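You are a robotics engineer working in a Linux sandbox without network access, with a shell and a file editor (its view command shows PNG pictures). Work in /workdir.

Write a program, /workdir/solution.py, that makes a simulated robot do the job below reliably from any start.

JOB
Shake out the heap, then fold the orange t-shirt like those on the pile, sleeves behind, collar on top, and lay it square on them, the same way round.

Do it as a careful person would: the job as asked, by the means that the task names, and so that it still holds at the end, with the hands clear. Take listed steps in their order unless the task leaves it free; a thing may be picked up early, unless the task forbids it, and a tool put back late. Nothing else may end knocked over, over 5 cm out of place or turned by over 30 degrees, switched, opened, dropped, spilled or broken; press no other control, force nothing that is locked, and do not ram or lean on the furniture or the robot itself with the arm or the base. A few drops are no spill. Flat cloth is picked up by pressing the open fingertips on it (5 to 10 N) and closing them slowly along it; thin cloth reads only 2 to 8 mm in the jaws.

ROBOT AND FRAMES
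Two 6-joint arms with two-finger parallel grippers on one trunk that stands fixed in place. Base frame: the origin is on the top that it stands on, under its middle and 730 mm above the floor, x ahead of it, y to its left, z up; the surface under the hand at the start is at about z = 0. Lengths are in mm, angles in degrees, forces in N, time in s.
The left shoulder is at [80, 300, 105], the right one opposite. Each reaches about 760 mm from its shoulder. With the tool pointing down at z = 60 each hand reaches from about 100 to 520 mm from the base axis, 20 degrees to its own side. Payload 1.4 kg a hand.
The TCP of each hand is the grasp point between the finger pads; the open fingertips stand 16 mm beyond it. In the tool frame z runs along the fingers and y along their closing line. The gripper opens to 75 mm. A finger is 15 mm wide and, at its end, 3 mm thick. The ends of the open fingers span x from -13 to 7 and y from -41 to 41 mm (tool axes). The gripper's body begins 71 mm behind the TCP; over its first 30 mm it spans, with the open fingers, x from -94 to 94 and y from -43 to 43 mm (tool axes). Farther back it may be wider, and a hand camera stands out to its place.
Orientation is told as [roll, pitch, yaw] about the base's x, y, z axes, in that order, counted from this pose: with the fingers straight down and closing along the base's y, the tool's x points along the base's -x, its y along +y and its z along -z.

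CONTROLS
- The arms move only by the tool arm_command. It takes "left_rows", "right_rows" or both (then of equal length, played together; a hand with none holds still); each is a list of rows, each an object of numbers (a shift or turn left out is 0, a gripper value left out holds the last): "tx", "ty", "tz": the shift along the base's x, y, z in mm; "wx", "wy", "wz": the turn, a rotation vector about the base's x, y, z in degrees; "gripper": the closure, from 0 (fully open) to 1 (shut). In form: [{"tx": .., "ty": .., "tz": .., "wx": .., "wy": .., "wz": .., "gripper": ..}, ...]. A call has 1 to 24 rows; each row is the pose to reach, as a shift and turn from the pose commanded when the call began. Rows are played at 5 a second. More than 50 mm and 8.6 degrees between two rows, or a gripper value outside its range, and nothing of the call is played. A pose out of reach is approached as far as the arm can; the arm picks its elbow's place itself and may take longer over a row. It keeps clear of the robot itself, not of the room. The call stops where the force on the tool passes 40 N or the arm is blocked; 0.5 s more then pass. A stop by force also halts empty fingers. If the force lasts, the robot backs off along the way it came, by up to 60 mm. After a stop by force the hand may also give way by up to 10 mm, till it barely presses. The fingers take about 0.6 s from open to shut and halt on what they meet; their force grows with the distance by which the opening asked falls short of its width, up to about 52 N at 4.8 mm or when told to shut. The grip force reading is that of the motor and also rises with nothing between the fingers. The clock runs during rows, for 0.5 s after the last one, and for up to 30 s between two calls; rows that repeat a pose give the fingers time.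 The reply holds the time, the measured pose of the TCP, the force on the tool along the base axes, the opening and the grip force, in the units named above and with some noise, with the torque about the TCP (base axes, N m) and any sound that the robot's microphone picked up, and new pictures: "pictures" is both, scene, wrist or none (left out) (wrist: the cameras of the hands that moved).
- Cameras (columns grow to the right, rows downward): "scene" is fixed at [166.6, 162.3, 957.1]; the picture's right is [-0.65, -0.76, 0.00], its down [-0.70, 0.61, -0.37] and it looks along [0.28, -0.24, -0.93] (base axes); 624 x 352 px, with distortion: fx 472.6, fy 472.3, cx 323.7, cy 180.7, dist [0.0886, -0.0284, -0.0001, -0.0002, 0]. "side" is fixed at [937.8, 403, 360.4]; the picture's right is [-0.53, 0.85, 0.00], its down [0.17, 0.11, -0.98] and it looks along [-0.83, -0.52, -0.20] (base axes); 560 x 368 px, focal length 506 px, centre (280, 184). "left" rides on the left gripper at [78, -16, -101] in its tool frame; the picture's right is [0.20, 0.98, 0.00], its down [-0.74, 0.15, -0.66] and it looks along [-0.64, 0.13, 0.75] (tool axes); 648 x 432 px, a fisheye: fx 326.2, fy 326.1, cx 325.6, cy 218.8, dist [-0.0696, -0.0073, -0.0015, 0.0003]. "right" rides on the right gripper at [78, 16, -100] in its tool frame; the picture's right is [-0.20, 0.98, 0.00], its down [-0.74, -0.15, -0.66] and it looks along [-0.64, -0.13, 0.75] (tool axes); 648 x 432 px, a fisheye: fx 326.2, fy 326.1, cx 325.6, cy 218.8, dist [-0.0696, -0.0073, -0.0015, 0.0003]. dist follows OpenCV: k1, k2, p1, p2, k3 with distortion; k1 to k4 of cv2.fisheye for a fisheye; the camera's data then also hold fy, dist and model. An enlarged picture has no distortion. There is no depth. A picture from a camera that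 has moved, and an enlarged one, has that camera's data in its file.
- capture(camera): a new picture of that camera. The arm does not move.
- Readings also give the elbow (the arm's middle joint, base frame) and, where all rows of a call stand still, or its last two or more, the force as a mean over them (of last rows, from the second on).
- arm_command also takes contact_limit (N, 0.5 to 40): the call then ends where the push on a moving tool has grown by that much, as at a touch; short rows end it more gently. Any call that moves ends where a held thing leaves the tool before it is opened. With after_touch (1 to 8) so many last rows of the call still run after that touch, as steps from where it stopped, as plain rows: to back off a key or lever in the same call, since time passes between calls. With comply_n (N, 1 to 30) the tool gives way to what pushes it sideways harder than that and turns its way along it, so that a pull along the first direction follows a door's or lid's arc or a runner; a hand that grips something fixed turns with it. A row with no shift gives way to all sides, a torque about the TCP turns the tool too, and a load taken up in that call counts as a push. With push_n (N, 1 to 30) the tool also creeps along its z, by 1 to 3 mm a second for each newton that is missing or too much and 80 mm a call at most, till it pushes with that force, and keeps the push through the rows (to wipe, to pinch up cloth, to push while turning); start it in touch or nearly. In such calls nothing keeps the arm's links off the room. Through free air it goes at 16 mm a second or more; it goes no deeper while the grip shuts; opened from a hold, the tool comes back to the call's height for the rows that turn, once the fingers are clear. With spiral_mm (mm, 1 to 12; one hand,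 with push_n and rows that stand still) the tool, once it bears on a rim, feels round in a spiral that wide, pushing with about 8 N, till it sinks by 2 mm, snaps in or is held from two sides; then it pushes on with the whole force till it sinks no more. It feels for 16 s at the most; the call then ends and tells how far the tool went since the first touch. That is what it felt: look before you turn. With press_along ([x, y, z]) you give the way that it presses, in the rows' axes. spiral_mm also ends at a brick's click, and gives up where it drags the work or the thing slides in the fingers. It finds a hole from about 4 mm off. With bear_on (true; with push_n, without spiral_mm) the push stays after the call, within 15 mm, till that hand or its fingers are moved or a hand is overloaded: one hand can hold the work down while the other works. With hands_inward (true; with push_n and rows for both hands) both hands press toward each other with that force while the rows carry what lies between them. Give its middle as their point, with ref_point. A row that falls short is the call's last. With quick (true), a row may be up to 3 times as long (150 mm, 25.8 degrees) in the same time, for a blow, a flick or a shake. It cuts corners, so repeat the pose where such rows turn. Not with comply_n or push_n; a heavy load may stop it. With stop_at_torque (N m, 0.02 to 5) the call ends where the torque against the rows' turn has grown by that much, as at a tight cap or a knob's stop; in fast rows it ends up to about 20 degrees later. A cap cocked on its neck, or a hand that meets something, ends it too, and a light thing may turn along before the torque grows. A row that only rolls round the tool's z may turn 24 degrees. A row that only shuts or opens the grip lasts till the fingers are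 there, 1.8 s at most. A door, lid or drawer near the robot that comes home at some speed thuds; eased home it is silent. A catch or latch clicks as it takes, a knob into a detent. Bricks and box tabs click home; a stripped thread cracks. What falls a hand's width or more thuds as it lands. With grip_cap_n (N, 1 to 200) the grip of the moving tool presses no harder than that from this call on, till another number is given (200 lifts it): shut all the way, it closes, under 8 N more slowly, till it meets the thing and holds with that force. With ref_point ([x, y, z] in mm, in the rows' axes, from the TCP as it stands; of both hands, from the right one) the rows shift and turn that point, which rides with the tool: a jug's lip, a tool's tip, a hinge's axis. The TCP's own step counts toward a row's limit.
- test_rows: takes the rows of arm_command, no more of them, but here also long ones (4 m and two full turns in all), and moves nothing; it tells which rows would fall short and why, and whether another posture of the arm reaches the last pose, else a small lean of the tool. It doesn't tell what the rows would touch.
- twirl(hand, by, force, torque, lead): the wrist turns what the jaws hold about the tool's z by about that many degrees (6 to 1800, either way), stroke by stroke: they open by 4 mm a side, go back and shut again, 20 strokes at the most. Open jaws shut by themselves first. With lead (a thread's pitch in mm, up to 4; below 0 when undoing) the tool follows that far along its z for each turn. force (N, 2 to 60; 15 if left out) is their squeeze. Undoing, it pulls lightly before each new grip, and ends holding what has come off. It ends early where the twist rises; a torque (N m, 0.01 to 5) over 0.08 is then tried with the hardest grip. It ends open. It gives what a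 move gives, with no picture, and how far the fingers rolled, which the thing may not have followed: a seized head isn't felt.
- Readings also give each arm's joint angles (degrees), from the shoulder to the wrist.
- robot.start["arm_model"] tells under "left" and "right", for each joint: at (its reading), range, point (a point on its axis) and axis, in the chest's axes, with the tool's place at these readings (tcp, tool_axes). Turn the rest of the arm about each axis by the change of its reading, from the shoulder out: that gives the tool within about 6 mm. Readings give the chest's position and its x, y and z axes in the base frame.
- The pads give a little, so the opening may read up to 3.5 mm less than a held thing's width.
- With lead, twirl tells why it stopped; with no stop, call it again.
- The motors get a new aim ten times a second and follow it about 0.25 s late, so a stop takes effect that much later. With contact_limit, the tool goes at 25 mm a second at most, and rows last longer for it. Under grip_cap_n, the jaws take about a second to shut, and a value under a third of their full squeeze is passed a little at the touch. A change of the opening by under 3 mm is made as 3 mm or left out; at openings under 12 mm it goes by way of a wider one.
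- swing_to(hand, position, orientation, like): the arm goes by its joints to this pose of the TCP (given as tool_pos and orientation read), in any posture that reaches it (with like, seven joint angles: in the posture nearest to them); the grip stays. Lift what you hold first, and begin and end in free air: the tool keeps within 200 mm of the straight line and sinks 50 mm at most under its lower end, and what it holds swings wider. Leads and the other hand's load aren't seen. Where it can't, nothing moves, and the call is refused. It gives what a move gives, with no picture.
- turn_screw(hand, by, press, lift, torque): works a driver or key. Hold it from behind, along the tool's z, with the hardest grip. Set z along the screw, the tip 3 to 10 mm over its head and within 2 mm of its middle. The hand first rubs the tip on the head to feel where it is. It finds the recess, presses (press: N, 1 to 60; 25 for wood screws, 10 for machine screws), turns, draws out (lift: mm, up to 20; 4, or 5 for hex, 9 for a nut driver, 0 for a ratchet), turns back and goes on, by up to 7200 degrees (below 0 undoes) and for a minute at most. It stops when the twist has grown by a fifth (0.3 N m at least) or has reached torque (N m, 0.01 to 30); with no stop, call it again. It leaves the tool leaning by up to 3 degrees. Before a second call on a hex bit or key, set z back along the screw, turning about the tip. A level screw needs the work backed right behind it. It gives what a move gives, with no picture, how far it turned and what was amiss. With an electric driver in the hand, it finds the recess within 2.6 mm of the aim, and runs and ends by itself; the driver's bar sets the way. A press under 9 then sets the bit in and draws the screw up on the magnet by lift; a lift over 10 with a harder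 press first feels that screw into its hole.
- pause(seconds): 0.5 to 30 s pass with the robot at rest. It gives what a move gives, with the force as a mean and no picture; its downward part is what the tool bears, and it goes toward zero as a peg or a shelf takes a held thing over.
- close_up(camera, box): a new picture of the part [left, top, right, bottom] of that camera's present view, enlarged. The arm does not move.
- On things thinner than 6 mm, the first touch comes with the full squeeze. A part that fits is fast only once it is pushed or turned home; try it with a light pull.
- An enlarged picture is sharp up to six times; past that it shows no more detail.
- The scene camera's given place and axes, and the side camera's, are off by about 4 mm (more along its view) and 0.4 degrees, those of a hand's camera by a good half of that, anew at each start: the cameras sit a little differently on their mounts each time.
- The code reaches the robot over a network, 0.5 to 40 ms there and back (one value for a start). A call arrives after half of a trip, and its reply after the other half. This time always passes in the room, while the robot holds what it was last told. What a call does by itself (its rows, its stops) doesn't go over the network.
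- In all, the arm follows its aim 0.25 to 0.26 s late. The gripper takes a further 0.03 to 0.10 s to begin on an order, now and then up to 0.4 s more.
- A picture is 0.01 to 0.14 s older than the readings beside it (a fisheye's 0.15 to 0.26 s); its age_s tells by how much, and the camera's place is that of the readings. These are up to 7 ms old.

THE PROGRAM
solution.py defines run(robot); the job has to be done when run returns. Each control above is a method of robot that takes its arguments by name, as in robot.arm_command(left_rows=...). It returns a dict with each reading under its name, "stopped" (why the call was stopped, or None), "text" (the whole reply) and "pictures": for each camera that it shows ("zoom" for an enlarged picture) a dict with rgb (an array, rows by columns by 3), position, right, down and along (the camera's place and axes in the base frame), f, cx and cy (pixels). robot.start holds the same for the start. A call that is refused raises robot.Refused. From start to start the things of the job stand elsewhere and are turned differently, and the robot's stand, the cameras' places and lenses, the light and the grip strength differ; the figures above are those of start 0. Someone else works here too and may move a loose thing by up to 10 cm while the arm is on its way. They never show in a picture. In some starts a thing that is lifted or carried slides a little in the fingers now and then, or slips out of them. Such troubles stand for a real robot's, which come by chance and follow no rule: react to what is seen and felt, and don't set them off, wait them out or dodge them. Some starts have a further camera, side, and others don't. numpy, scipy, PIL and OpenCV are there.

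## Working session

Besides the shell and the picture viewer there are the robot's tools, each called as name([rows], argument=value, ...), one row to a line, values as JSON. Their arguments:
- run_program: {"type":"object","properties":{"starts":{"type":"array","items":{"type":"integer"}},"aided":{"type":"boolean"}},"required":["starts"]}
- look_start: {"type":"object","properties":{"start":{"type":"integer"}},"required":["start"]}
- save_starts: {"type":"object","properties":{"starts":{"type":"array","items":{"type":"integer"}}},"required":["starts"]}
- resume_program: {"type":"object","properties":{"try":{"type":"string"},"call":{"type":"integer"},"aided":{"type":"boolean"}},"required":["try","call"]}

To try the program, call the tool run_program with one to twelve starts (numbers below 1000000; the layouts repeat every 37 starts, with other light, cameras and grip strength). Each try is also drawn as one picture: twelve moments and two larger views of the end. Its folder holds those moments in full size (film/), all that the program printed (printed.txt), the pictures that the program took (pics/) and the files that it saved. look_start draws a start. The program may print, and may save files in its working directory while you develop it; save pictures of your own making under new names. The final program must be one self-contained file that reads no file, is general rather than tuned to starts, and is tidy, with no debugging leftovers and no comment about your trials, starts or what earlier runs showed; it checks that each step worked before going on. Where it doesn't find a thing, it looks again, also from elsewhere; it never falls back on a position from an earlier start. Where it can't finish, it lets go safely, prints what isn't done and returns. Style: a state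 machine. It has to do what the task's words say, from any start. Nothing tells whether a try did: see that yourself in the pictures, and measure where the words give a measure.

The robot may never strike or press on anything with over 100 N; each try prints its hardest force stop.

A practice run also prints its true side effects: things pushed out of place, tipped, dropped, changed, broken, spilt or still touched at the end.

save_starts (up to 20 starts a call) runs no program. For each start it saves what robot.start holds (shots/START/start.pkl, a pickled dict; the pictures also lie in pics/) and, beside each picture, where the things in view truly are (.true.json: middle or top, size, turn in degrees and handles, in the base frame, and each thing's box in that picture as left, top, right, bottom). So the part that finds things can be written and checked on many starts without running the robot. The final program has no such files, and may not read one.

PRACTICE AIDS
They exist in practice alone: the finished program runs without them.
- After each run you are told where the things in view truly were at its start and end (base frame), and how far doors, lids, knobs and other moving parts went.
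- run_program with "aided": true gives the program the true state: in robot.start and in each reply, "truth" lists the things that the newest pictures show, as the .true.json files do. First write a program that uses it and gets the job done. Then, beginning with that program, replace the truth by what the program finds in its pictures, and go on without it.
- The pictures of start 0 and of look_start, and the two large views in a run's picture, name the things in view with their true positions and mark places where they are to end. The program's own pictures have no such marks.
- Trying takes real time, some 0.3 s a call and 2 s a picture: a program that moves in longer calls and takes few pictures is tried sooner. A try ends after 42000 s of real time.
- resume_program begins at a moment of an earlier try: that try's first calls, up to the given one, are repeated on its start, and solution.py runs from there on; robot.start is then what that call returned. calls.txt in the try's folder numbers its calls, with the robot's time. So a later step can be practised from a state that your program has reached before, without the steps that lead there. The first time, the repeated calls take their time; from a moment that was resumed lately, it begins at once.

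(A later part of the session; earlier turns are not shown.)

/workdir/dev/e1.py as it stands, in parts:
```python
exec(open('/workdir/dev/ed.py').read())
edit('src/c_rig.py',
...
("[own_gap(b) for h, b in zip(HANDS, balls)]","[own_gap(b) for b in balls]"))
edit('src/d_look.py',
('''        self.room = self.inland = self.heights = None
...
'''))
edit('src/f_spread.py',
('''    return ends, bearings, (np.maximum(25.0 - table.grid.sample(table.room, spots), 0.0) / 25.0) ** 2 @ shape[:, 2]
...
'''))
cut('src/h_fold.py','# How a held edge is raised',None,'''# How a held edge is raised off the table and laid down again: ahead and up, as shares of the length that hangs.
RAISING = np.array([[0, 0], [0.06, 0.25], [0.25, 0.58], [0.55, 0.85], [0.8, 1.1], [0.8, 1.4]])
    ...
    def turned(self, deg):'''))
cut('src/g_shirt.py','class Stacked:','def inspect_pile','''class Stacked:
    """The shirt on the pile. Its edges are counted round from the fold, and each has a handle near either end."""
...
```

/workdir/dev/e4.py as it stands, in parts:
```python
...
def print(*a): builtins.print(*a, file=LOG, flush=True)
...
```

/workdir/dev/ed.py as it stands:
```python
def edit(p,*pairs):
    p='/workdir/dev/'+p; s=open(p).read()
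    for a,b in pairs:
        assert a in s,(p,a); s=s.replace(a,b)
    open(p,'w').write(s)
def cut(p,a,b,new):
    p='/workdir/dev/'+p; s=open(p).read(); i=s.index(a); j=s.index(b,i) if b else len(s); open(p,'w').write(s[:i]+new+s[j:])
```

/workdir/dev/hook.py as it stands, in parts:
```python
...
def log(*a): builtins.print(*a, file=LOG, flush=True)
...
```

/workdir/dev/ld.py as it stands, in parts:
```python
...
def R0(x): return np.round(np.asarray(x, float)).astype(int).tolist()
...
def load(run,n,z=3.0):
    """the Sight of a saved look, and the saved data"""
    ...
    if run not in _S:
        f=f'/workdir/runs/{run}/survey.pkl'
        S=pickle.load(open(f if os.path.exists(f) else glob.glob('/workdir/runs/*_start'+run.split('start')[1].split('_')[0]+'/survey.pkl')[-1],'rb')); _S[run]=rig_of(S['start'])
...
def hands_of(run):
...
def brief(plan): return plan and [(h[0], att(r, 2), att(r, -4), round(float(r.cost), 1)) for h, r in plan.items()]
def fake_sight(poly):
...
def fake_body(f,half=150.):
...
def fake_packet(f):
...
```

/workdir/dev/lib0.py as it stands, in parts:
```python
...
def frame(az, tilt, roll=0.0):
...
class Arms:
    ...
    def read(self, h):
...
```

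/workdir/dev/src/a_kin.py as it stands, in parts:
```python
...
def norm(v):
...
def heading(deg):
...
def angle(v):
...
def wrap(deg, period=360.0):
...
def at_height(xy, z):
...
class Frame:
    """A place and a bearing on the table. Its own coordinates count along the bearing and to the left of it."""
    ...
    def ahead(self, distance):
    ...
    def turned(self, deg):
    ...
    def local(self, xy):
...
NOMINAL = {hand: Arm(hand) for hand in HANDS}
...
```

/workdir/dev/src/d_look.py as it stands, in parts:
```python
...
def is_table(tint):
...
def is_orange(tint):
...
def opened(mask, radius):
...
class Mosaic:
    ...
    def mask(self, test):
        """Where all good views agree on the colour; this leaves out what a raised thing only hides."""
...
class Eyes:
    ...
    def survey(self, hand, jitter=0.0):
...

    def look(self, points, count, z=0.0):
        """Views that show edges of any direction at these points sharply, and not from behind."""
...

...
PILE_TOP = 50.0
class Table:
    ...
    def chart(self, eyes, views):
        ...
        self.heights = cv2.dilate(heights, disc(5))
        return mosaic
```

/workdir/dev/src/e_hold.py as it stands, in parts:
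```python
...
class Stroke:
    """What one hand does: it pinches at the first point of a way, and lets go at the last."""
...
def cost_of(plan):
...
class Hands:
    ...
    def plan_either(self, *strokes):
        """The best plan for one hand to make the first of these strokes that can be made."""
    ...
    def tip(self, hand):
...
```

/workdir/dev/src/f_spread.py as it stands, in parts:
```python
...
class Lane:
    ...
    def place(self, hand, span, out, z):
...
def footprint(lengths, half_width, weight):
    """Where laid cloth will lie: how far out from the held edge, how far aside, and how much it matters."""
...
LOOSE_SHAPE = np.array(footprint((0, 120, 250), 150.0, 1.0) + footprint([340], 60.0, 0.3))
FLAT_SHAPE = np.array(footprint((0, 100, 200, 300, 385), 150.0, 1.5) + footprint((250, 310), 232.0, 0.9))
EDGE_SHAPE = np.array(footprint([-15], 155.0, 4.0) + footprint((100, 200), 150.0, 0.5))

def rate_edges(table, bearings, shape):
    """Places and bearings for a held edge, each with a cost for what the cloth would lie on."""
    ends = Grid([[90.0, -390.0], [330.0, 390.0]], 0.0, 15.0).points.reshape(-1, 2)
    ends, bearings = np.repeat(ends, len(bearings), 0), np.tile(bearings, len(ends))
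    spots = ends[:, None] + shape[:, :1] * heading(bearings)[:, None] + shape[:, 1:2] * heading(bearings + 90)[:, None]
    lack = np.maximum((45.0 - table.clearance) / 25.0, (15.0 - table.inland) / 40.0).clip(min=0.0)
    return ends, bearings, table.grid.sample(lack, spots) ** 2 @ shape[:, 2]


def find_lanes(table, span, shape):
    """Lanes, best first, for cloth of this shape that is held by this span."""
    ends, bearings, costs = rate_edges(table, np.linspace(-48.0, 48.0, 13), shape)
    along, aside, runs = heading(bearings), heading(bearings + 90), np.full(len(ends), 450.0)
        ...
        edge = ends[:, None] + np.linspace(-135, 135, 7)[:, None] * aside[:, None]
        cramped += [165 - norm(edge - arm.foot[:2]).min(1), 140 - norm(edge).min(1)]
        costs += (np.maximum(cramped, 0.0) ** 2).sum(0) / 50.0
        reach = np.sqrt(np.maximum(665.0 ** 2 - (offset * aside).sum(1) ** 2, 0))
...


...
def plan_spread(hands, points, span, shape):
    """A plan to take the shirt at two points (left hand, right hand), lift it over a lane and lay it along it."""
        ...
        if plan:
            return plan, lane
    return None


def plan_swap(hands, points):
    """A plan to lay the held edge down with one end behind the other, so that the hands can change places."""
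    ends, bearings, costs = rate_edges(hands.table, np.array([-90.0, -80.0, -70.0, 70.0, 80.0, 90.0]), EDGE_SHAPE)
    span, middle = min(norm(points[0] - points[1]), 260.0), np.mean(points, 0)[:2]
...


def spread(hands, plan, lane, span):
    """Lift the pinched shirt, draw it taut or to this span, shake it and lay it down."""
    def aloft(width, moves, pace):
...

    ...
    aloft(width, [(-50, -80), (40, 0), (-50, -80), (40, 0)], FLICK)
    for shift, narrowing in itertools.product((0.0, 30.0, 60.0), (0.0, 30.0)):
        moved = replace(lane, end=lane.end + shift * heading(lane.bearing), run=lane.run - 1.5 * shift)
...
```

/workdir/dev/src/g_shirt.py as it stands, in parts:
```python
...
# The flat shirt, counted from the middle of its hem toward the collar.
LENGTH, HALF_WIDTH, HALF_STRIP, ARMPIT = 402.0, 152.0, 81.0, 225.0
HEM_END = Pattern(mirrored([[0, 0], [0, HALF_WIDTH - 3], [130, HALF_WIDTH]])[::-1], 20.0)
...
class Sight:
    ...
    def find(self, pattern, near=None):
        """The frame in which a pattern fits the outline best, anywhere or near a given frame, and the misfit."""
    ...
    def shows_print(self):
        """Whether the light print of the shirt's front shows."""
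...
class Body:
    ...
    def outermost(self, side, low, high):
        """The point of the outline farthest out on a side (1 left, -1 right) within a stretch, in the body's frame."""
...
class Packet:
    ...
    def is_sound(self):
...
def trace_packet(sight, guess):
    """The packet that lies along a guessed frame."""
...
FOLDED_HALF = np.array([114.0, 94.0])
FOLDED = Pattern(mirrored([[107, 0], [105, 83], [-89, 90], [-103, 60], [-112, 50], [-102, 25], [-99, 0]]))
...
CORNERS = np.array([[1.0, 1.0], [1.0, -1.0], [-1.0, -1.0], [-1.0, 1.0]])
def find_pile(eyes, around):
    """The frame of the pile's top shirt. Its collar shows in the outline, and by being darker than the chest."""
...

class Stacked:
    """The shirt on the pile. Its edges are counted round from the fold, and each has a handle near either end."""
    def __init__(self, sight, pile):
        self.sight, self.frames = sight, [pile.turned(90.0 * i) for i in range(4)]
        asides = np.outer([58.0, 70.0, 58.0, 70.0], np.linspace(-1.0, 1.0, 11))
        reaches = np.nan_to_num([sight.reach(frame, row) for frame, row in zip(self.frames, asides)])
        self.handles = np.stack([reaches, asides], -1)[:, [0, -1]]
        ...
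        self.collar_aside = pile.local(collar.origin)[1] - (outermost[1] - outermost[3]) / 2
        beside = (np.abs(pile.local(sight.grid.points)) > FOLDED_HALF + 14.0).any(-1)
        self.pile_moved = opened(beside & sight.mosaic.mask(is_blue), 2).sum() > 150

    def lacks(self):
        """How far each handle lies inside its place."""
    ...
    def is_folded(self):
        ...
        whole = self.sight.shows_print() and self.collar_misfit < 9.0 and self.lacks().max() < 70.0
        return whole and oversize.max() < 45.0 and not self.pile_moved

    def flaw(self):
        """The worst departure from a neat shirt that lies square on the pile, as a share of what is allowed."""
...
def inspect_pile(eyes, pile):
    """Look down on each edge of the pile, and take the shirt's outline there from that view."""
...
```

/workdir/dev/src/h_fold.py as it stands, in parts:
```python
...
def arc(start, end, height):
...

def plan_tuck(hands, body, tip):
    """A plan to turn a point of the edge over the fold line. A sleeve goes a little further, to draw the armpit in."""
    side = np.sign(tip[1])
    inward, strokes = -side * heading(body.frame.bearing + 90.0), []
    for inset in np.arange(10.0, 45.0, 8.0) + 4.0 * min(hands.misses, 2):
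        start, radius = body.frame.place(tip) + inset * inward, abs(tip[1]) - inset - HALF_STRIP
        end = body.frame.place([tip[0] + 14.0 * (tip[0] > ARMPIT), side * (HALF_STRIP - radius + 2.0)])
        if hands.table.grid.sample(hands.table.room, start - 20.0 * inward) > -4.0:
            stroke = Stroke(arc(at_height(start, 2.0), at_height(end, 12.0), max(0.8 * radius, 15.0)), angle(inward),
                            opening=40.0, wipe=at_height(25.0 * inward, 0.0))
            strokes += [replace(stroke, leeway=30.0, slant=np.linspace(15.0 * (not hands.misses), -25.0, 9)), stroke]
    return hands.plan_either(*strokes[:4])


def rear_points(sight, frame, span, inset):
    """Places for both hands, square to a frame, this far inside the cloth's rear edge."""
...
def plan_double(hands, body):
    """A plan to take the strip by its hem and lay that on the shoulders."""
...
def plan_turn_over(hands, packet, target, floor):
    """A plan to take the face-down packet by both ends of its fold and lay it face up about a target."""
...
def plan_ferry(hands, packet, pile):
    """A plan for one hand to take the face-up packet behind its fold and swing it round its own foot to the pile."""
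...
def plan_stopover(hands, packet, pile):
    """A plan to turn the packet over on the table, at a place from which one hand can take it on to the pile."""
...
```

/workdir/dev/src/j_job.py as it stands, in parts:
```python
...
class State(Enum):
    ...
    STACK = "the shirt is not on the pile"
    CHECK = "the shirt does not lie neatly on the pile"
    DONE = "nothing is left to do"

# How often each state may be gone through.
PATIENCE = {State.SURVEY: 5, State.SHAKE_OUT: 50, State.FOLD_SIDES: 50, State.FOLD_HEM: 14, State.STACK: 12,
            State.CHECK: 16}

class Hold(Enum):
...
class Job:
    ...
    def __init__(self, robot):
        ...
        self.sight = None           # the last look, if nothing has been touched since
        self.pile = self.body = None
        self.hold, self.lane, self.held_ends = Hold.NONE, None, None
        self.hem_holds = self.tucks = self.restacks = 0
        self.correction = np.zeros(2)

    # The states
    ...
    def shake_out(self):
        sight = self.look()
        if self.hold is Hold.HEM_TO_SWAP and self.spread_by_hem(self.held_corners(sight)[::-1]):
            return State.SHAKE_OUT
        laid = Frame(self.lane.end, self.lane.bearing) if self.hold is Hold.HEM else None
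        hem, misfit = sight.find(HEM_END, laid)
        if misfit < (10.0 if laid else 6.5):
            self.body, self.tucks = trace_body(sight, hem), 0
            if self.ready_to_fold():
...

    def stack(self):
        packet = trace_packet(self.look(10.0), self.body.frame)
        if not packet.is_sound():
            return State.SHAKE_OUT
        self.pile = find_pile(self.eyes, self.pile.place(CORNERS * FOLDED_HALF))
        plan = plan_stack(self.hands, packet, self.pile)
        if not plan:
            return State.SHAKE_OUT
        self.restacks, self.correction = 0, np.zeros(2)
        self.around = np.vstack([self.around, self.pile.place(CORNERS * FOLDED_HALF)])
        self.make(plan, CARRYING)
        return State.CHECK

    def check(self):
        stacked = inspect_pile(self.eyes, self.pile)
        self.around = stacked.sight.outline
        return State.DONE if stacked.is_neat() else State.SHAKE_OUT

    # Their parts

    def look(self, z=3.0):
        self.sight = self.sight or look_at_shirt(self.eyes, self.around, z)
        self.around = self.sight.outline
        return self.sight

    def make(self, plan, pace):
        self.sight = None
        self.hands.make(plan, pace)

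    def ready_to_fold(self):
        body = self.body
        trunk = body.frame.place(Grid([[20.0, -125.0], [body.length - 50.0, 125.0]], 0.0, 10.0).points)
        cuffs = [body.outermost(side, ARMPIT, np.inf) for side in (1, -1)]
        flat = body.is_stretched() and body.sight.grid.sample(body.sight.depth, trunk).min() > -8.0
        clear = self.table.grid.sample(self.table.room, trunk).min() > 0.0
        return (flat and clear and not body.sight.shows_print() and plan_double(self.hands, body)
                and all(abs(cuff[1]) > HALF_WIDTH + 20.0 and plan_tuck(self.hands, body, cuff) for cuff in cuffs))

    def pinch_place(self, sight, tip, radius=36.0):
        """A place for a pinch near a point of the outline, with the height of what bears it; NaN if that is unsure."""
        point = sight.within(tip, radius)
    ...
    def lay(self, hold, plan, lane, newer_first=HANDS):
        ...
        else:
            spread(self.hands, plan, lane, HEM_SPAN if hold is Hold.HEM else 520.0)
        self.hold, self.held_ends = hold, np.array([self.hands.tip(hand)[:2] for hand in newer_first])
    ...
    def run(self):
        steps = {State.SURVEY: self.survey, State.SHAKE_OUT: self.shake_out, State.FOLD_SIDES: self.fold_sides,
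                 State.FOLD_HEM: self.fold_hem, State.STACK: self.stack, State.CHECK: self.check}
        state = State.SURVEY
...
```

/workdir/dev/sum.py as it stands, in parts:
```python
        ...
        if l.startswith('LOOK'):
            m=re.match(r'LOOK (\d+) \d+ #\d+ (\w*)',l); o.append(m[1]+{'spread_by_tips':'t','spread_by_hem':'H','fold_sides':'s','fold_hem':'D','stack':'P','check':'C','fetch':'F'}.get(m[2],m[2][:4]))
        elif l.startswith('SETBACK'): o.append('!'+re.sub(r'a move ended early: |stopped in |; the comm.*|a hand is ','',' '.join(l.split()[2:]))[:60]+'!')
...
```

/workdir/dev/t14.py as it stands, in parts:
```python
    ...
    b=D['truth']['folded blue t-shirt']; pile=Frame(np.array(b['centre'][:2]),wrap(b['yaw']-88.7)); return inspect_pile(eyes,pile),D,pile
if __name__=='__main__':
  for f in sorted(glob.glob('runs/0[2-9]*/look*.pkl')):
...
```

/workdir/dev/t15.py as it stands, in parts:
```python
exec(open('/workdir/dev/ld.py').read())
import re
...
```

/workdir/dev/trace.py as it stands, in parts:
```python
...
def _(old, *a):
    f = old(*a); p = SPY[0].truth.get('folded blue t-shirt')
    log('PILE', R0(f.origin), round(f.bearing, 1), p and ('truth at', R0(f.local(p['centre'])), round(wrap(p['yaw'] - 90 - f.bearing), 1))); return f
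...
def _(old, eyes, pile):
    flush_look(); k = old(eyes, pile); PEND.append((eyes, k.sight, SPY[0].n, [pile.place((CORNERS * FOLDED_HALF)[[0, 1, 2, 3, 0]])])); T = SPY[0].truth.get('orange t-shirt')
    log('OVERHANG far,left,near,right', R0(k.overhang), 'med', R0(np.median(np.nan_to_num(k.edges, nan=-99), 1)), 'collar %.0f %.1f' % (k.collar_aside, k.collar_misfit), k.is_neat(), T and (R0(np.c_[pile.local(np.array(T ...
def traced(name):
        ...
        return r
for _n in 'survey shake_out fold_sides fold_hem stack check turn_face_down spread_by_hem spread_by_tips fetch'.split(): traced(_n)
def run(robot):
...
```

```bash
cd /workdir && cat > dev/e2.py <<'EOF'
exec(open('/workdir/dev/ed.py').read())
edit('src/g_shirt.py',
('''        asides = np.outer([58.0, 70.0, 58.0, 70.0], np.linspace(-1.0, 1.0, 11))
''','''        middles = np.array([frame.local(sight.points.mean(0))[1:] for frame in self.frames])
        asides = middles + np.outer([56.0, 70.0, 56.0, 70.0], np.linspace(-1.0, 1.0, 11))
'''),
('''        beside = (np.abs(pile.local(sight.grid.points)) > FOLDED_HALF + 14.0).any(-1)
        self.pile_moved = opened(beside & sight.mosaic.mask(is_blue), 2).sum() > 150
''',''),
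(" and not self.pile_moved",""),
('''class Stacked:''','''def follow_pile(mosaic, pile):
    """Where the pile has gone, if its top shirt shows outside its place from under the orange one; else None."""
    blue = mosaic.mask(is_blue)
    if opened(blue & (np.abs(pile.local(mosaic.grid.points)) > FOLDED_HALF + 14.0).any(-1), 2).sum() < 150:
        return None
    evidence = 1.0 * blue - (mosaic.seen & ~blue & ~mosaic.mask(is_orange))
    spots = pile.place(Grid(CORNERS * FOLDED_HALF, -6.0, 6.0).points.reshape(-1, 2))
    shifts = Grid([0.0, 0.0], 120.0, 5.0).points.reshape(-1, 2)
    scores = mosaic.grid.sample(evidence, spots + shifts[:, None]).mean(1) - norm(shifts) / 5000.0
    return Frame(pile.origin + shifts[scores.argmax()], pile.bearing)


class Stacked:'''),
("402.0, 152.0, 81.0, 225.0","402.0, 152.0, 83.0, 225.0"))
edit('src/d_look.py',('''        return mosaic
''','''        return mosaic

    def has_changed(self, sight):
        """Whether something stands beside the shirt where the table was bare."""
        strange = sight.mosaic.mask(lambda tint: ~is_table(tint) & ~is_orange(tint)) & (sight.depth < -20.0)
        return opened(strange & (self.grid.sample(self.room, sight.grid.points) > 25.0), 6).any()
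'''))
cut('src/h_fold.py','def plan_tuck','def rear_points','''def plan_tuck(hands, body, tip):
    """A plan to turn a point of the edge over the fold line, which leaves the shoulders wider than the hem."""
    side, is_sleeve = np.sign(tip[1]), tip[0] > ARMPIT
    inward, line, strokes = -side * heading(body.frame.bearing + 90.0), HALF_STRIP + 6.0 * is_sleeve, []
    for inset in np.arange(10.0, 45.0, 8.0) + 4.0 * min(hands.misses, 2):
        start, radius = body.frame.place(tip) + inset * inward, abs(tip[1]) - inset - line
        end = body.frame.place([tip[0] + 14.0 * is_sleeve, side * (line - radius + 2.0)])
        if hands.table.grid.sample(hands.table.room, start - 20.0 * inward) > -4.0:
            stroke = Stroke(arc(at_height(start, 2.0), at_height(end, 15.0), max(0.8 * radius, 15.0)), angle(inward),
                            opening=40.0, wipe=at_height(20.0 * inward, 0.0))
            strokes += [replace(stroke, leeway=30.0, slant=np.linspace(15.0 * (not hands.misses), -25.0, 9)), stroke]
    return hands.plan_either(*strokes[:4])


''')
edit('src/h_fold.py',("456.0","447.0"),("            return plan\n    return None\n\n\ndef plan_tug","            return plan, turned.frame\n    return None\n\n\ndef plan_tug"))
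edit('src/f_spread.py',('''def spread(hands, plan, lane, span):''','''def spread(hands, plan, lane, span, sweep=False):'''),
('''    for shift, narrowing in''','''    if sweep:
        aloft(width, [(-120, -30), (-120, -110), (-60, -200), (30, -290), (130, -330), (130, -200), (110, -30)], 70.0)
    for shift, narrowing in'''))
edit('src/j_job.py',
('''    CHECK = "the shirt does not lie neatly on the pile"
''','''    FERRY = "the shirt is not on the pile, though folded and face up"
    SQUARE_UP = "the shirt does not lie neatly on the pile"
'''),
("State.SURVEY: 5,","State.SURVEY: 9,"),
("State.CHECK: 16}","State.FERRY: 12, State.SQUARE_UP: 45}"),
("self.pile = self.body = None","self.pile = self.body = self.packet_frame = None"),
('''        self.hem_holds = self.tucks = self.restacks = 0
        self.correction = np.zeros(2)
''','''        self.hem_holds = self.tucks = self.tugs = 0     # in a row
        self.flat_lays = self.rounds = 0                # in all
'''),
('''        laid = Frame(self.lane.end, self.lane.bearing) if self.hold is Hold.HEM else None
        hem, misfit = sight.find(HEM_END, laid)
        if misfit < (10.0 if laid else 6.5):
''','''        if hem := self.find_hem(sight):
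'''),
('''        sight = self.look()
        if self.hold is Hold.HEM_TO''','''        sight = self.look()
        if self.table.has_changed(sight) and self.visits[State.SURVEY] < 4:
            return State.SURVEY
        if self.hold is Hold.HEM_TO'''),
('''    def ready_to_fold(self):
''','''    def find_hem(self, sight):
        """The hem's frame or None. It is expected where it was held or hung lowest; elsewhere it has to fit better."""
        searches = [(None, 6.0)]
        if self.hold in (Hold.HEM, Hold.TIPS):
            held = Frame(self.held_ends.mean(0), self.lane.bearing)
            searches.insert(0, (held if self.hold is Hold.HEM else held.ahead(300.0).turned(180.0), 10.5))
        for near, tolerance in searches:
            hem, misfit = sight.find(HEM_END, near)
            if misfit < tolerance:
                return hem
        return None

    def ready_to_fold(self):
'''),
('''        return (flat and clear and not body.sight.shows_print() and plan_double(self.hands, body)
                and all(abs(cuff[1]) > HALF_WIDTH + 20.0 and plan_tuck(self.hands, body, cuff) for cuff in cuffs))
''','''        if not flat or not clear or body.sight.shows_print():
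            return False
        self.flat_lays += 1
        sleeves_out = min(abs(cuff[1]) for cuff in cuffs) > HALF_WIDTH + 24.0 / self.flat_lays
        return sleeves_out and plan_double(self.hands, body) and all(plan_tuck(self.hands, body, c) for c in cuffs)
'''),
("HEM_SPAN if hold is Hold.HEM else 520.0)","HEM_SPAN if hold is Hold.HEM else 520.0, hold is Hold.HEM)"),
("State.STACK: self.stack, State.CHECK: self.check}","State.STACK: self.stack, State.FERRY: self.ferry,\n                 State.SQUARE_UP: self.square_up}"))
cut('src/j_job.py','    def stack(self):','    def look(self','''    def stack(self):
        packet = trace_packet(self.look(10.0), self.body.frame)
        if not packet.is_sound() or packet.sight.shows_print():
            return State.SHAKE_OUT
        self.look_at_pile()
        if plan := plan_turn_over(self.hands, packet, self.pile, PILE_TOP):
            return self.lay_on_pile(plan)
        if found := plan_stopover(self.hands, packet, self.pile):
            plan, self.packet_frame = found
            self.make(plan, CARRYING)
            self.around = self.packet_frame.ahead(FOLDED_HALF[0]).place(CORNERS * FOLDED_HALF)
            return State.FERRY
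        return State.SHAKE_OUT

    def ferry(self):
        packet = trace_packet(self.look(10.0), self.packet_frame)
        if not packet.is_sound() or not packet.sight.shows_print():
            return State.SHAKE_OUT
        self.look_at_pile()
        plan = plan_ferry(self.hands, packet, self.pile)
        return self.lay_on_pile(plan) if plan else State.SHAKE_OUT

    def square_up(self):
        stacked = inspect_pile(self.eyes, self.pile)
        self.around = stacked.sight.outline
        if moved := follow_pile(stacked.sight.mosaic, self.pile):
            self.pile = moved
        if moved or not stacked.is_folded():
            return State.SHAKE_OUT
        if plan := stacked.flaw() > 0.6 + 0.04 * self.tugs and self.tugs < 7 and plan_tug(self.hands, stacked):
            self.tugs += 1
            self.make(plan, CREEP)
            return State.SQUARE_UP
        return State.DONE if stacked.flaw() < min(0.76 + 0.06 * self.rounds, 1.0) else State.SHAKE_OUT

    # Their parts

    def look_at_pile(self):
        before, self.pile = self.pile, find_pile(self.eyes, self.pile.place(CORNERS * FOLDED_HALF))
        if norm(self.pile.origin - before.origin) > 30.0:
            self.survey()

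    def lay_on_pile(self, plan):
        self.around = np.vstack([self.around, self.pile.place(CORNERS * FOLDED_HALF)])
        self.make(plan, CARRYING)
        self.rounds, self.tugs = self.rounds + 1, 0
        return State.SQUARE_UP

''')
edit('trace.py',("stack check turn","stack ferry square_up turn"),
("""'med', R0(np.median(np.nan_to_num(k.edges, nan=-99), 1)), 'collar %.0f %.1f' % (k.collar_aside, k.collar_misfit), k.is_neat(), T and (R0(np.c_[pile.local(np.array(T['own_corners'])), np.array(T['own_corners'])[:, 2]]), R0(pile.local(T['neck'])), T['top_z']))""",
"""'b', R0(k.bulges), 'skew %.0f fill %.2f collar %.0f %.1f flaw %.2f' % (k.skew, k.fill, k.collar_aside, k.collar_misfit, k.flaw()), k.is_folded(), T and T['top_z']); log('LACKS', R0(k.lacks()), T and (R0(np.c_[pile.local(np.array(T['own_corners'])), np.array(T['own_corners'])[:, 2]]), R0(pile.local(T['neck']))))"""))
edit('sum.py',("'check':'C'","'square_up':'C','ferry':'Y'"))
EOF
python3 dev/e2.py; cat > dev/t6.py <<'EOF'
exec(open('/workdir/dev/ld.py').read())
def survey_of(s): return sorted(glob.glob(f'/workdir/runs/0[1-9]*_start{s}/survey.pkl'))[-1].split('/')[-2]
def pile_of(run): b=pickle.load(open(f'/workdir/runs/{run}/survey.pkl','rb'))['truth']['folded blue t-shirt']; return Frame(np.array(b['centre'][:2]),wrap(b['yaw']-88.7))
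def one(s):
    r=survey_of(s); H=hands_of(r); pile=pile_of(r); t0=time.time()
    l=next(find_lanes(H.table,275.,FLAT_SHAPE)); f=Frame(l.end-18*heading(l.bearing),l.bearing); B=fake_body(f); c=lambda p:p and int(cost_of(p)); P=fake_packet(f)
    st=c(plan_turn_over(H,P,pile,PILE_TOP)); t1=time.time(); so=None if st else plan_stopover(H,P,pile); t1=time.time()-t1
    tugs=[]
    for d in ([20,0],[0,20],[-20,0],[0,-20]):
        k=Stacked(fake_sight(pile.place(FOLDED.points[:60]-d)),pile); p=plan_tug(H,k); tugs.append(p and ''.join(h[0] for h in p))
    print(s,R0(l.end),int(l.bearing),int(l.run),[c(plan_tuck(H,B,B.outermost(s,*k))) for s in(1,-1) for k in((42,50),(225,999))],c(plan_double(H,B)),st,so and (R0(so[1].origin),int(so[1].bearing),brief(plan_ferry(H,replace(P,frame=so[1]),pile)),int(t1)),tugs,'inland',int(H.table.grid.sample(H.table.inland,B.sight.outline).min()),'clear',int(H.table.grid.sample(H.table.clearance,B.sight.outline).min()),flush=True)
if __name__=='__main__':
    import multiprocessing as mp
    with mp.Pool(2) as p: p.map(one,[int(a) for a in sys.argv[1:]] or range(37),1)
EOF
OMP_NUM_THREADS=1 python3 dev/t6.py | sort -n
```

```text
0 [225, -285] 16 450 [0, 4, 0, 2] 17 11 None ['l', 'lr', 'lr', 'rl'] inland 21 clear 34
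1 [225, -285] 16 450 [0, 4, 0, 2] 18 10 None ['rl', 'rl', 'rl', 'lr'] inland -9 clear 33
2 [210, -240] 8 443 [0, 4, 0, 1] 18 9 None ['lr', 'lr', 'lr', 'lr'] inland -3 clear 40
3 [240, -300] 24 450 [0, 2, 0, 3] 16 14 None ['lr', 'l', 'lr', 'rl'] inland 51 clear 31
4 [180, 195] -32 450 [0, 1, 1, 2] 19 None ([456, 22], 148, [('l', (0, -10, 0), (30, 20, 15), 15.9)], 1) ['l', 'rl', 'l', 'l'] inland 93 clear -27
5 [225, -255] 16 450 [0, 4, 0, 2] 19 14 None ['l', 'lr', 'lr', 'rl'] inland 33 clear 45
6 [225, -270] 24 450 [0, 4, 0, 2] 29 None ([523, -137], 204, [('r', (0, -10, 0), (15, 0, 0), 3.5)], 1) ['r', 'r', 'r', 'r'] inland 111 clear 31
7 [210, -255] 8 433 [1, 5, 0, 2] 21 9 None ['lr', 'rl', 'lr', 'lr'] inland -63 clear 21
8 [225, -285] 16 450 [0, 4, 0, 2] 16 10 None ['lr', 'rl', 'rl', 'lr'] inland -21 clear 23
9 [150, -15] -24 444 [1, 6, 3, 1] 17 11 None ['lr', 'l', 'lr', 'rl'] inland 33 clear 36
10 [240, -345] 16 403 [0, 4, 1, 2] 24 12 None ['lr', 'rl', 'rl', 'lr'] inland 27 clear 27
11 [210, -255] 8 433 [1, 4, 0, 1] 17 10 None ['lr', 'rl', 'lr', 'lr'] inland -45 clear 9
12 [210, -210] 8 450 [0, 5, 0, 1] 18 9 None ['l', 'lr', 'lr', 'lr'] inland 3 clear 55
13 [225, -270] 24 450 [1, 2, 0, 2] 14 14 None ['lr', 'l', 'lr', 'lr'] inland 69 clear 35
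14 [225, -285] 16 450 [0, 4, 0, 2] 17 10 None ['lr', 'rl', 'rl', 'lr'] inland 3 clear 34
15 [150, -15] -32 416 [3, 6, 7, 1] 20 12 None ['lr', 'lr', 'lr', 'lr'] inland 42 clear 3
16 [210, -210] 8 450 [0, 5, 0, 1] 18 11 None ['lr', 'l', 'lr', 'rl'] inland -39 clear 26
17 [210, -210] 16 450 [0, 4, 0, 1] 14 None ([523, -120], 196, [('r', (0, -10, 0), (0, 0, 0), 3.1)], 2) ['r', 'r', 'r', 'r'] inland 117 clear 45
18 [195, -225] 16 450 [1, 4, 0, None] 16 None None ['lr', 'lr', 'lr', 'lr'] inland -54 clear 21
19 [210, -225] 16 450 [0, 3, 0, 1] 13 11 None ['lr', 'l', 'lr', 'lr'] inland 51 clear 51
20 [210, -240] 8 443 [0, 4, 0, 1] 17 9 None ['lr', 'rl', 'rl', 'lr'] inland -27 clear 33
21 [240, -300] 24 450 [0, 4, 0, 2] 16 12 None ['lr', 'rl', 'lr', 'rl'] inland 45 clear 39
22 [225, -315] 8 366 [0, 4, 0, 2] 24 13 None ['lr', 'rl', 'lr', 'lr'] inland -40 clear -3
23 [210, -255] 8 433 [0, 4, 0, 1] 18 8 None ['lr', 'lr', 'lr', 'rl'] inland -33 clear 21
24 [210, -225] 16 450 [0, 4, 0, 1] 15 11 None ['l', 'lr', 'lr', 'lr'] inland 33 clear 29
25 [210, 225] -40 450 [0, 2, 0, 1] 13 None ([460, 15], 140, [('l', (0, -10, 0), (15, -10, 0), 3.9)], 1) ['rl', 'l', 'rl', 'l'] inland -5 clear 52
26 [210, -210] 8 450 [0, 4, 0, 1] 18 10 None ['lr', 'lr', 'lr', 'lr'] inland -33 clear 27
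27 [210, -225] 16 450 [0, 3, 0, 1] 15 14 None ['lr', 'l', 'lr', 'rl'] inland 9 clear 28
28 [210, -210] 8 450 [0, 4, 0, 0] 16 15 None ['lr', 'l', 'lr', 'rl'] inland -15 clear 29
29 [210, -195] 16 450 [0, 2, 0, 1] 12 16 None ['lr', 'l', 'lr', 'lr'] inland 51 clear 45
30 [195, 210] -32 450 [0, 6, 1, 1] 16 None ([471, 37], 148, [('l', (0, -10, 0), (0, -10, 0), 2.9)], 1) ['rl', 'lr', 'lr', 'l'] inland 18 clear 40
31 [210, -225] 16 450 [0, 2, 0, 1] 19 11 None ['lr', 'l', 'lr', 'rl'] inland 26 clear 28
32 [150, 15] 24 444 [3, 2, 3, 6] 16 None ([448, 148], 204, [('l', (0, 0, 0), (0, 0, 0), 3.1)], 1) ['l', 'l', 'l', 'l'] inland 13 clear 16
33 [255, -330] 24 450 [0, 2, 0, 4] 17 12 None ['lr', 'l', 'lr', 'rl'] inland 58 clear 39
34 [210, -240] 8 443 [1, 4, 1, 1] 20 11 None ['lr', 'l', 'lr', 'lr'] inland 9 clear 21
35 [210, -210] 8 450 [0, 5, 0, 1] 19 8 None ['lr', 'lr', 'lr', 'lr'] inland -51 clear 31
36 [240, -285] 24 450 [0, 4, 0, 2] 15 12 None ['lr', 'lr', 'lr', 'lr'] inland 33 clear 39
```

```bash
cd /workdir && cat > dev/t16.py <<'EOF'
__name__='x'; exec(open('/workdir/dev/t6.py').read())
r=survey_of(7); H=hands_of(r); pile=pile_of(r); c=lambda p:p and int(cost_of(p))
for b in (0,8,16):
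  for y in (-210,-250,-290):
    for x in (150,165,180,195):
        f=Frame(np.array([x,y],float),b); B=fake_body(f); P=fake_packet(f)
        print(b,y,x,'d',int(-f.local(NOMINAL['right'].foot)[0]),[c(plan_tuck(H,B,B.outermost(s,*k))) for s in(1,-1) for k in((42,50),(225,999))],brief(plan_double(H,B)),c(plan_turn_over(H,P,pile,PILE_TOP)),'inland',int(H.table.grid.sample(H.table.inland,B.sight.outline).min()),'clear',int(H.table.grid.sample(H.table.clearance,B.sight.outline).min()),flush=True)
EOF
python3 dev/t16.py; python3 dev/t9.py 026_start7 030_start11 026_start18 026_start35 026_start22 026_start16 010_start4 030_start15
```

```text
0 -210 150 d 90 [0, 4, 4, 0] None 9 inland -21 clear 15
0 -210 165 d 105 [0, 4, 2, 0] [('r', (45, 30, 0), (0, 10, 30), 14.5), ('l', (-30, -20, 0), (-30, -10, 60), 12.2)] 9 inland -33 clear 15
0 -210 180 d 120 [0, 5, 1, 1] [('r', (30, 30, 0), (-15, 10, 30), 11.8), ('l', (-30, -20, 0), (-30, -20, 60), 13.0)] 10 inland -51 clear 16
0 -210 195 d 135 [0, 5, 0, 1] [('r', (-15, 0, -15), (-15, 40, 30), 13.8), ('l', (-15, -10, 0), (-15, -30, 60), 13.6)] 9 inland -63 clear 23
0 -250 150 d 90 [2, 3, 3, 0] None 9 inland -21 clear 51
0 -250 165 d 105 [1, 3, 2, 0] [('r', (30, 20, 0), (30, -10, 45), 13.4), ('l', (-30, -30, 0), (-30, -30, 60), 15.3)] 9 inland -33 clear 57
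0 -250 180 d 120 [1, 3, 1, 0] [('l', (-15, -30, 0), (-30, -30, 60), 16.9), ('r', (15, 20, 0), (-15, 10, 30), 9.7)] 10 inland -51 clear 58
0 -250 195 d 135 [0, 4, 0, 1] [('r', (15, 30, 0), (0, 20, 45), 11.0), ('l', (-15, -20, 0), (-30, -10, 75), 16.9)] 11 inland -63 clear 61
0 -290 150 d 90 [3, 0, 5, 0] [('r', (30, 30, -15), (0, 0, 30), 17.4), ('l', (-45, -40, 0), (-45, 0, 75), 21.3)] 10 inland -22 clear 36
0 -290 165 d 105 [2, 1, 3, 0] [('l', (-45, 30, 0), (-30, -10, -75), 23.3), ('r', (30, 30, -15), (-15, 10, 30), 14.8)] 10 inland -36 clear 44
0 -290 180 d 120 [2, 1, 1, 1] [('l', (-15, -40, 0), (-30, -20, 75), 22.4), ('r', (15, 20, 0), (-15, 20, 30), 9.0)] 10 inland -52 clear 49
0 -290 195 d 135 [1, 1, 0, 1] [('l', (15, -30, 0), (-45, -10, 75), 23.7), ('r', (0, 10, 0), (0, 10, 45), 8.4)] 11 inland -65 clear 58
8 -210 150 d 101 [1, 3, 2, 0] [('l', (-60, 10, 0), (-60, -10, -45), 12.2), ('r', (45, 30, 0), (15, -10, 30), 14.9)] 9 inland -21 clear -27
8 -210 165 d 116 [0, 4, 1, 1] [('l', (-30, -30, 0), (-60, 0, 45), 11.9), ('r', (30, 30, 0), (-15, 10, 30), 11.4)] 9 inland -34 clear -27
8 -210 180 d 131 [0, 4, 0, 1] [('r', (-15, 20, -15), (-15, 20, 30), 9.7), ('l', (30, -10, 0), (30, -60, 0), 10.4)] 10 inland -49 clear -27
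8 -210 195 d 146 [0, 4, 0, 2] [('r', (-15, 10, -15), (-15, 30, 45), 11.5), ('l', (-15, -10, 0), (-30, 0, 60), 11.7)] 10 inland -64 clear -26
8 -250 150 d 96 [2, 3, 2, 1] [('l', (0, -40, -15), (15, -60, -15), 17.9), ('r', (30, 20, -15), (15, -10, 30), 13.6)] 9 inland -21 clear 15
8 -250 165 d 110 [1, 4, 1, 1] [('l', (0, -40, 0), (0, -50, 30), 13.2), ('r', (15, 20, 0), (-15, 10, 30), 9.7)] 9 inland -39 clear 15
8 -250 180 d 125 [1, 4, 0, 1] [('l', (-15, -30, 0), (-15, -40, 45), 12.0), ('r', (0, 20, 0), (0, 10, 45), 8.0)] 9 inland -51 clear 15
8 -250 195 d 140 [0, 5, 0, 2] [('r', (0, 20, 0), (-15, 20, 45), 10.8), ('l', (-15, -30, 0), (-15, -40, 45), 12.2)] 9 inland -69 clear 15
8 -290 150 d 90 [3, 2, 2, 0] None 10 inland -21 clear 39
8 -290 165 d 105 [2, 3, 1, 1] [('l', (-30, -50, -15), (-45, 0, 60), 26.3), ('r', (15, 20, 0), (-15, 10, 30), 7.9)] 10 inland -39 clear 53
8 -290 180 d 120 [2, 3, 1, 1] [('l', (0, -40, -15), (0, -50, 45), 18.0), ('r', (0, 10, 0), (0, 10, 45), 7.1)] 10 inland -51 clear 57
8 -290 195 d 135 [1, 3, 0, 2] [('l', (-60, 20, 0), (-60, -20, -60), 18.2), ('r', (-15, 10, 0), (-15, 10, 45), 7.0)] 10 inland -69 clear 57
16 -210 150 d 111 [1, None, 1, 1] [('l', (30, -10, -15), (30, -40, 0), 9.9), ('r', (30, 30, 0), (30, -20, 30), 10.9)] 13 inland -9 clear -63
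16 -210 165 d 125 [0, None, 0, 2] [('l', (0, -30, 0), (15, -40, 15), 12.9), ('r', (30, 20, 0), (30, -20, 45), 9.7)] 11 inland -27 clear -63
16 -210 180 d 140 [0, None, 0, 2] [('l', (0, -30, 0), (0, -40, 30), 9.8), ('r', (15, 20, 0), (-15, 20, 30), 8.2)] 11 inland -39 clear -63
16 -210 195 d 154 [0, None, 0, None] [('l', (-15, -20, 0), (-45, 10, 45), 10.9), ('r', (0, 20, 0), (-15, 20, 45), 8.3)] 11 inland -57 clear -63
16 -250 150 d 100 [2, 3, 2, 1] [('l', (-75, 30, 0), (-75, -10, -45), 17.4), ('r', (15, 20, -15), (15, -10, 30), 12.0)] 9 inland -15 clear -21
16 -250 165 d 114 [2, 4, 1, 2] [('l', (-30, -40, 0), (-45, 0, 45), 12.8), ('r', (0, 20, 0), (-15, 10, 30), 7.9)] 9 inland -29 clear -21
16 -250 180 d 129 [1, 4, 0, 2] [('l', (-15, -40, 0), (-45, 0, 45), 12.0), ('r', (0, 20, 0), (-15, 20, 30), 8.3)] 10 inland -45 clear -21
16 -250 195 d 143 [0, 4, 0, None] [('r', (-15, 20, 0), (-15, 30, 45), 9.9), ('l', (15, -20, 0), (15, -50, 15), 9.3)] 10 inland -59 clear -21
16 -290 150 d 89 [3, 3, 3, 1] [('l', (-75, 40, 0), (-60, -10, -45), 20.6), ('r', (0, 10, -15), (0, 0, 30), 9.8)] 10 inland -15 clear 21
16 -290 165 d 103 [3, 4, 2, 2] [('l', (-30, -50, -15), (0, -50, 15), 18.8), ('r', (0, 10, 0), (-15, 10, 30), 7.9)] 10 inland -33 clear 21
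16 -290 180 d 118 [2, 4, 1, 2] [('l', (0, -40, -15), (0, -50, 15), 22.7), ('r', (-30, 20, 0), (-30, 20, 30), 14.6)] 10 inland -45 clear 21
16 -290 195 d 132 [1, 5, 0, None] [('l', (0, -30, -15), (0, -50, 30), 14.1), ('r', (-15, 10, 0), (-15, 20, 45), 8.6)] 10 inland -63 clear 21
```

View /workdir/dev/m.png

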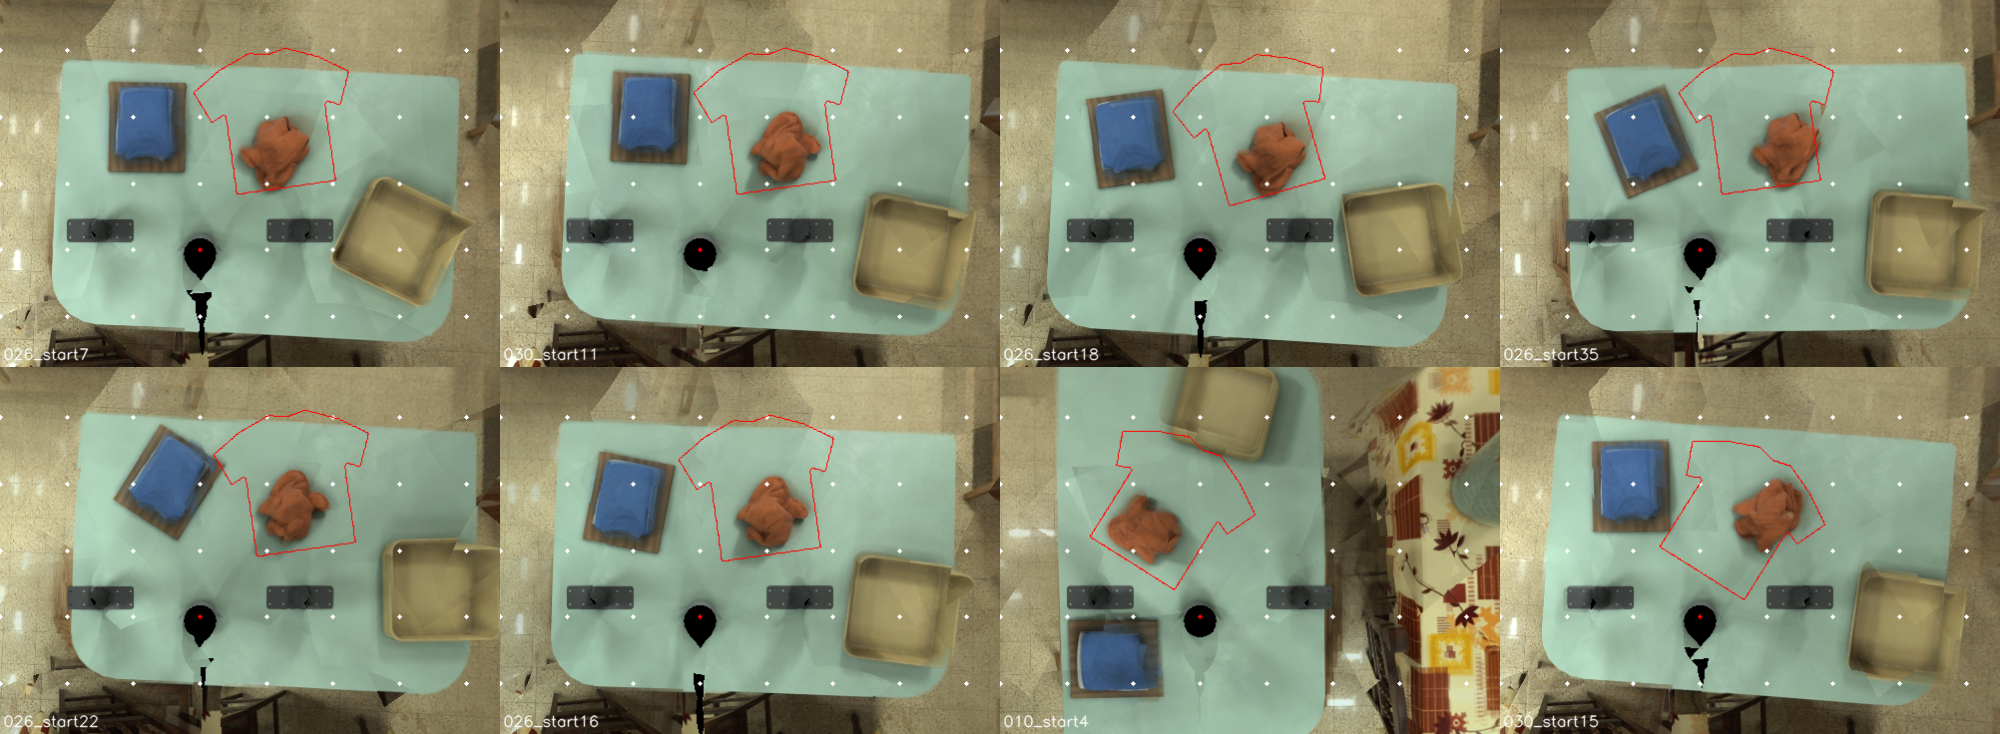

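```bash
cd /workdir && cat > dev/e3.py <<'EOF'
exec(open('/workdir/dev/ed.py').read())
edit('src/f_spread.py',
("0.0, 15.0).points.reshape(-1, 2)\n    ends, bearings","0.0, step).points.reshape(-1, 2)\n    ends, bearings"),
("def rate_edges(table, bearings, shape):","def rate_edges(table, bearings, shape, step):"),
("np.linspace(-48.0, 48.0, 13), shape)","np.linspace(-48.0, 48.0, 17), shape, 10.0)"),
("ends, bearings, costs = rate_edges(hands.table, np.array([-90.0, -80.0, -70.0, 70.0, 80.0, 90.0]), EDGE_SHAPE)","ends, bearings, costs = rate_edges(hands.table, [-90.0, -80.0, -70.0, 70.0, 80.0, 90.0], EDGE_SHAPE, 15.0)"),
("(15.0 - table.inland) / 40.0","(20.0 - table.inland) / 25.0"),
("""        cramped += [165 - norm(edge - arm.foot[:2]).min(1), 140 - norm(edge).min(1)]
""","""        from_foot = norm(edge - arm.foot[:2]).min(1)
        cramped += [136 - from_foot, 0.3 * (170 - from_foot), 140 - norm(edge).min(1)]
"""),
("""FLAT_SHAPE = np.array(footprint((0, 100, 200, 300, 385), 150.0, 1.5) + footprint((250, 310), 232.0, 0.9))""",
"""FLAT_SHAPE = np.array(footprint((0, 70, 140, 355), 150.0, 1.5) + footprint([392], 60.0, 0.8)
                      + footprint((230, 300), 232.0, 1.2))"""))
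EOF
python3 dev/e3.py; OMP_NUM_THREADS=1 python3 dev/t6.py | sort -n | sed -E "s/\['[lr]+', '[lr]+', '[lr]+', '[lr]+'\]//"
```

```text
0 [230, -300] 18 450 [0, 4, 0, 2] 16 12 None  inland 21 clear 40
1 [210, -270] 12 450 [1, 4, 0, 1] 22 10 None  inland 3 clear 33
2 [210, -270] 12 450 [1, 4, 0, 1] 23 10 None  inland -3 clear 23
3 [250, -310] 30 450 [0, 2, 0, 4] 16 14 None  inland 45 clear 35
4 [170, 220] -36 450 [1, 1, 3, 2] 34 None ([434, 28], 144, [('l', (0, -20, 0), (30, 20, 15), 16.2)], 1)  inland 75 clear -9
5 [230, -280] 24 450 [0, 3, 0, 2] 21 14 None  inland 31 clear 34
6 [230, -270] 24 450 [0, 4, 0, 2] 18 None ([528, -137], 204, [('r', (0, -10, 0), (15, 0, 0), 3.5)], 1)  inland 105 clear 31
7 [180, -260] 12 450 [2, 4, 1, 1] 23 9 None  inland -33 clear 9
8 [200, -280] 12 450 [2, 3, 1, 1] 21 9 None  inland -3 clear 35
9 [150, -10] -24 447 [2, 6, 3, 1] 17 11 None  inland 33 clear 40
10 [260, -370] 24 447 [1, 4, 0, 4] 20 13 None  inland 15 clear 21
11 [190, -280] 12 450 [2, 3, 1, 1] 21 10 None  inland -27 clear 21
12 [210, -230] 12 450 [0, 4, 0, 1] 17 9 None  inland 3 clear 49
13 [220, -270] 24 450 [1, 1, 1, 1] 15 14 None  inland 75 clear 36
14 [220, -300] 18 450 [0, 4, 0, 2] 20 8 None  inland 9 clear 35
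15 [140, -30] -30 421 [3, 5, 9, 1] 21 12 None  inland 51 clear 16
16 [190, -260] 18 450 [2, 3, 1, 1] 20 12 None  inland -15 clear 26
17 [210, -220] 18 450 [0, 3, 0, 1] 14 None ([520, -119], 198, [('r', (0, -10, 0), (0, 0, 0), 3.1)], 2)  inland 123 clear 46
18 [170, -240] 18 450 [2, 4, 2, 2] 23 None None  inland -27 clear 21
19 [210, -220] 18 450 [0, 3, 0, 1] 12 12 None  inland 57 clear 33
20 [190, -260] 12 450 [2, 3, 1, 1] 19 10 None  inland -5 clear 28
21 [230, -300] 24 450 [0, 4, 0, 2] 14 10 None  inland 57 clear 39
22 [190, -310] 6 391 [2, 3, 1, 1] 25 13 None  inland -9 clear -13
23 [190, -260] 6 433 [1, 4, 0, 1] 19 8 None  inland -15 clear 33
24 [230, -270] 24 450 [0, 4, 0, 2] 16 13 None  inland 21 clear 39
25 [200, 220] -30 450 [0, 4, 1, 1] 14 None ([482, 57], 150, [('l', (0, -10, 0), (15, -10, 0), 4.0)], 1)  inland 3 clear 35
26 [190, -260] 18 450 [2, 3, 1, 1] 24 10 None  inland -10 clear 27
27 [220, -250] 24 450 [0, 2, 0, 2] 21 13 None  inland 15 clear 34
28 [200, -250] 18 450 [2, 2, 1, 1] 20 15 None  inland 3 clear 29
29 [200, -200] 18 450 [0, 2, 0, 1] 14 14 None  inland 69 clear 41
30 [190, 190] -30 450 [0, 5, 1, 2] 18 None ([472, 27], 150, [('l', (0, -10, 0), (0, -10, 0), 2.9)], 1)  inland 10 clear 47
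31 [210, -220] 18 450 [0, 3, 0, 1] 16 11 None  inland 27 clear 35
32 [140, 20] 24 450 [4, 1, 2, 5] 16 None ([438, 153], 204, [('l', (0, 0, 0), (0, 0, 0), 3.0)], 1)  inland 13 clear 23
33 [250, -320] 30 450 [0, 2, 0, 3] 16 12 None  inland 66 clear 22
34 [230, -290] 30 450 [0, 3, 0, 3] 31 12 None  inland 3 clear 18
35 [180, -250] 12 450 [2, 3, 2, 1] 22 8 None  inland -21 clear 36
36 [230, -280] 24 450 [0, 4, 0, 2] 17 12 None  inland 39 clear 33
```

```bash
cd /workdir && cat > dev/t17.py <<'EOF'
__name__='x'; exec(open('/workdir/dev/t6.py').read()); __name__='__main__'
def two(s):
    r=survey_of(s); H=hands_of(r); pile=pile_of(r); R=np.random.default_rng(s); l=next(find_lanes(H.table,275.,FLAT_SHAPE)); out=[]
    for i in range(5):
        f=Frame(l.end-22*heading(l.bearing)+R.normal(0,8,2),l.bearing+R.normal(0,4)); B=fake_body(f); P=fake_packet(f); o=''
        o+=''.join('.' if plan_tuck(H,B,B.outermost(s,*k)) else 't' for s in(1,-1) for k in((42,50),(225,999)))
        o+='.' if plan_double(H,B) else 'D'
        o+='.' if plan_turn_over(H,P,pile,PILE_TOP) else 'y' if plan_stopover(H,P,pile) else 'P'
        c=at_height(f.place([[14,136],[14,-136]]),0.)
        o+='.' if plan_spread(H,c,275.,FLAT_SHAPE) else 'H'
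        o+='.' if plan_swap(H,c) else 'W'
        out.append(o)
    print(s,*out,flush=True)
import multiprocessing as mp
with mp.Pool(2) as p: p.map(two,[int(a) for a in sys.argv[1:]] or range(37),1)
EOF
time OMP_NUM_THREADS=1 python3 dev/t17.py | sort -n
```

```text
0 ........ ........ ........ ........ ........
1 ........ ........ ........ ........ ........
2 ........ ........ ........ ........ ........
3 ........ ........ ........ ........ ........
4 .....y.. .....y.. .....y.. .....y.. .....y..
5 ........ ........ ........ ........ ........
6 .....y.. .....y.. .....y.. .....y.. .....y..
7 ........ ........ ........ ........ ........
8 ....D... ........ ........ ........ ........
9 ........ ........ ........ ........ ........
10 ........ ........ ........ ........ ........
11 ........ ........ ........ ........ ........
12 ........ ........ ........ ........ ........
13 ........ ........ ........ ........ ........
14 ........ ........ ........ ........ ........
15 ........ ........ ........ ........ ........
16 ........ ........ ........ ........ ........
17 .....y.. .....y.. .....y.. .....y.. .....y..
18 .....P.. .....y.. .....y.. ...t.P.. .....y..
19 ........ ........ ........ ........ ........
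20 ........ ........ ........ ........ ........
21 ........ ........ ........ ........ ........
22 ........ ........ ........ .t...... .t......
23 ........ ........ ........ ........ ........
24 ........ ........ ........ ........ ........
25 .....y.. .....y.. .....y.. .....y.. .....y..
26 ....D... ........ ........ ........ ........
27 ........ ........ ........ ........ ........
28 ........ ........ ........ ........ ........
29 ........ ........ ........ ........ ........
30 .....y.. .....y.. .....y.. .....y.. .....y..
31 ........ ........ ........ ........ ........
32 .....y.. .....y.. .....y.. .....y.. .....y..
33 ........ ........ ........ ........ ........
34 ....D... ........ ........ ....D... ........
35 ........ ........ ........ ........ ........
36 ........ ........ ........ ........ ........
real	8m19.214s
user	15m59.932s
sys	0m6.238s
```

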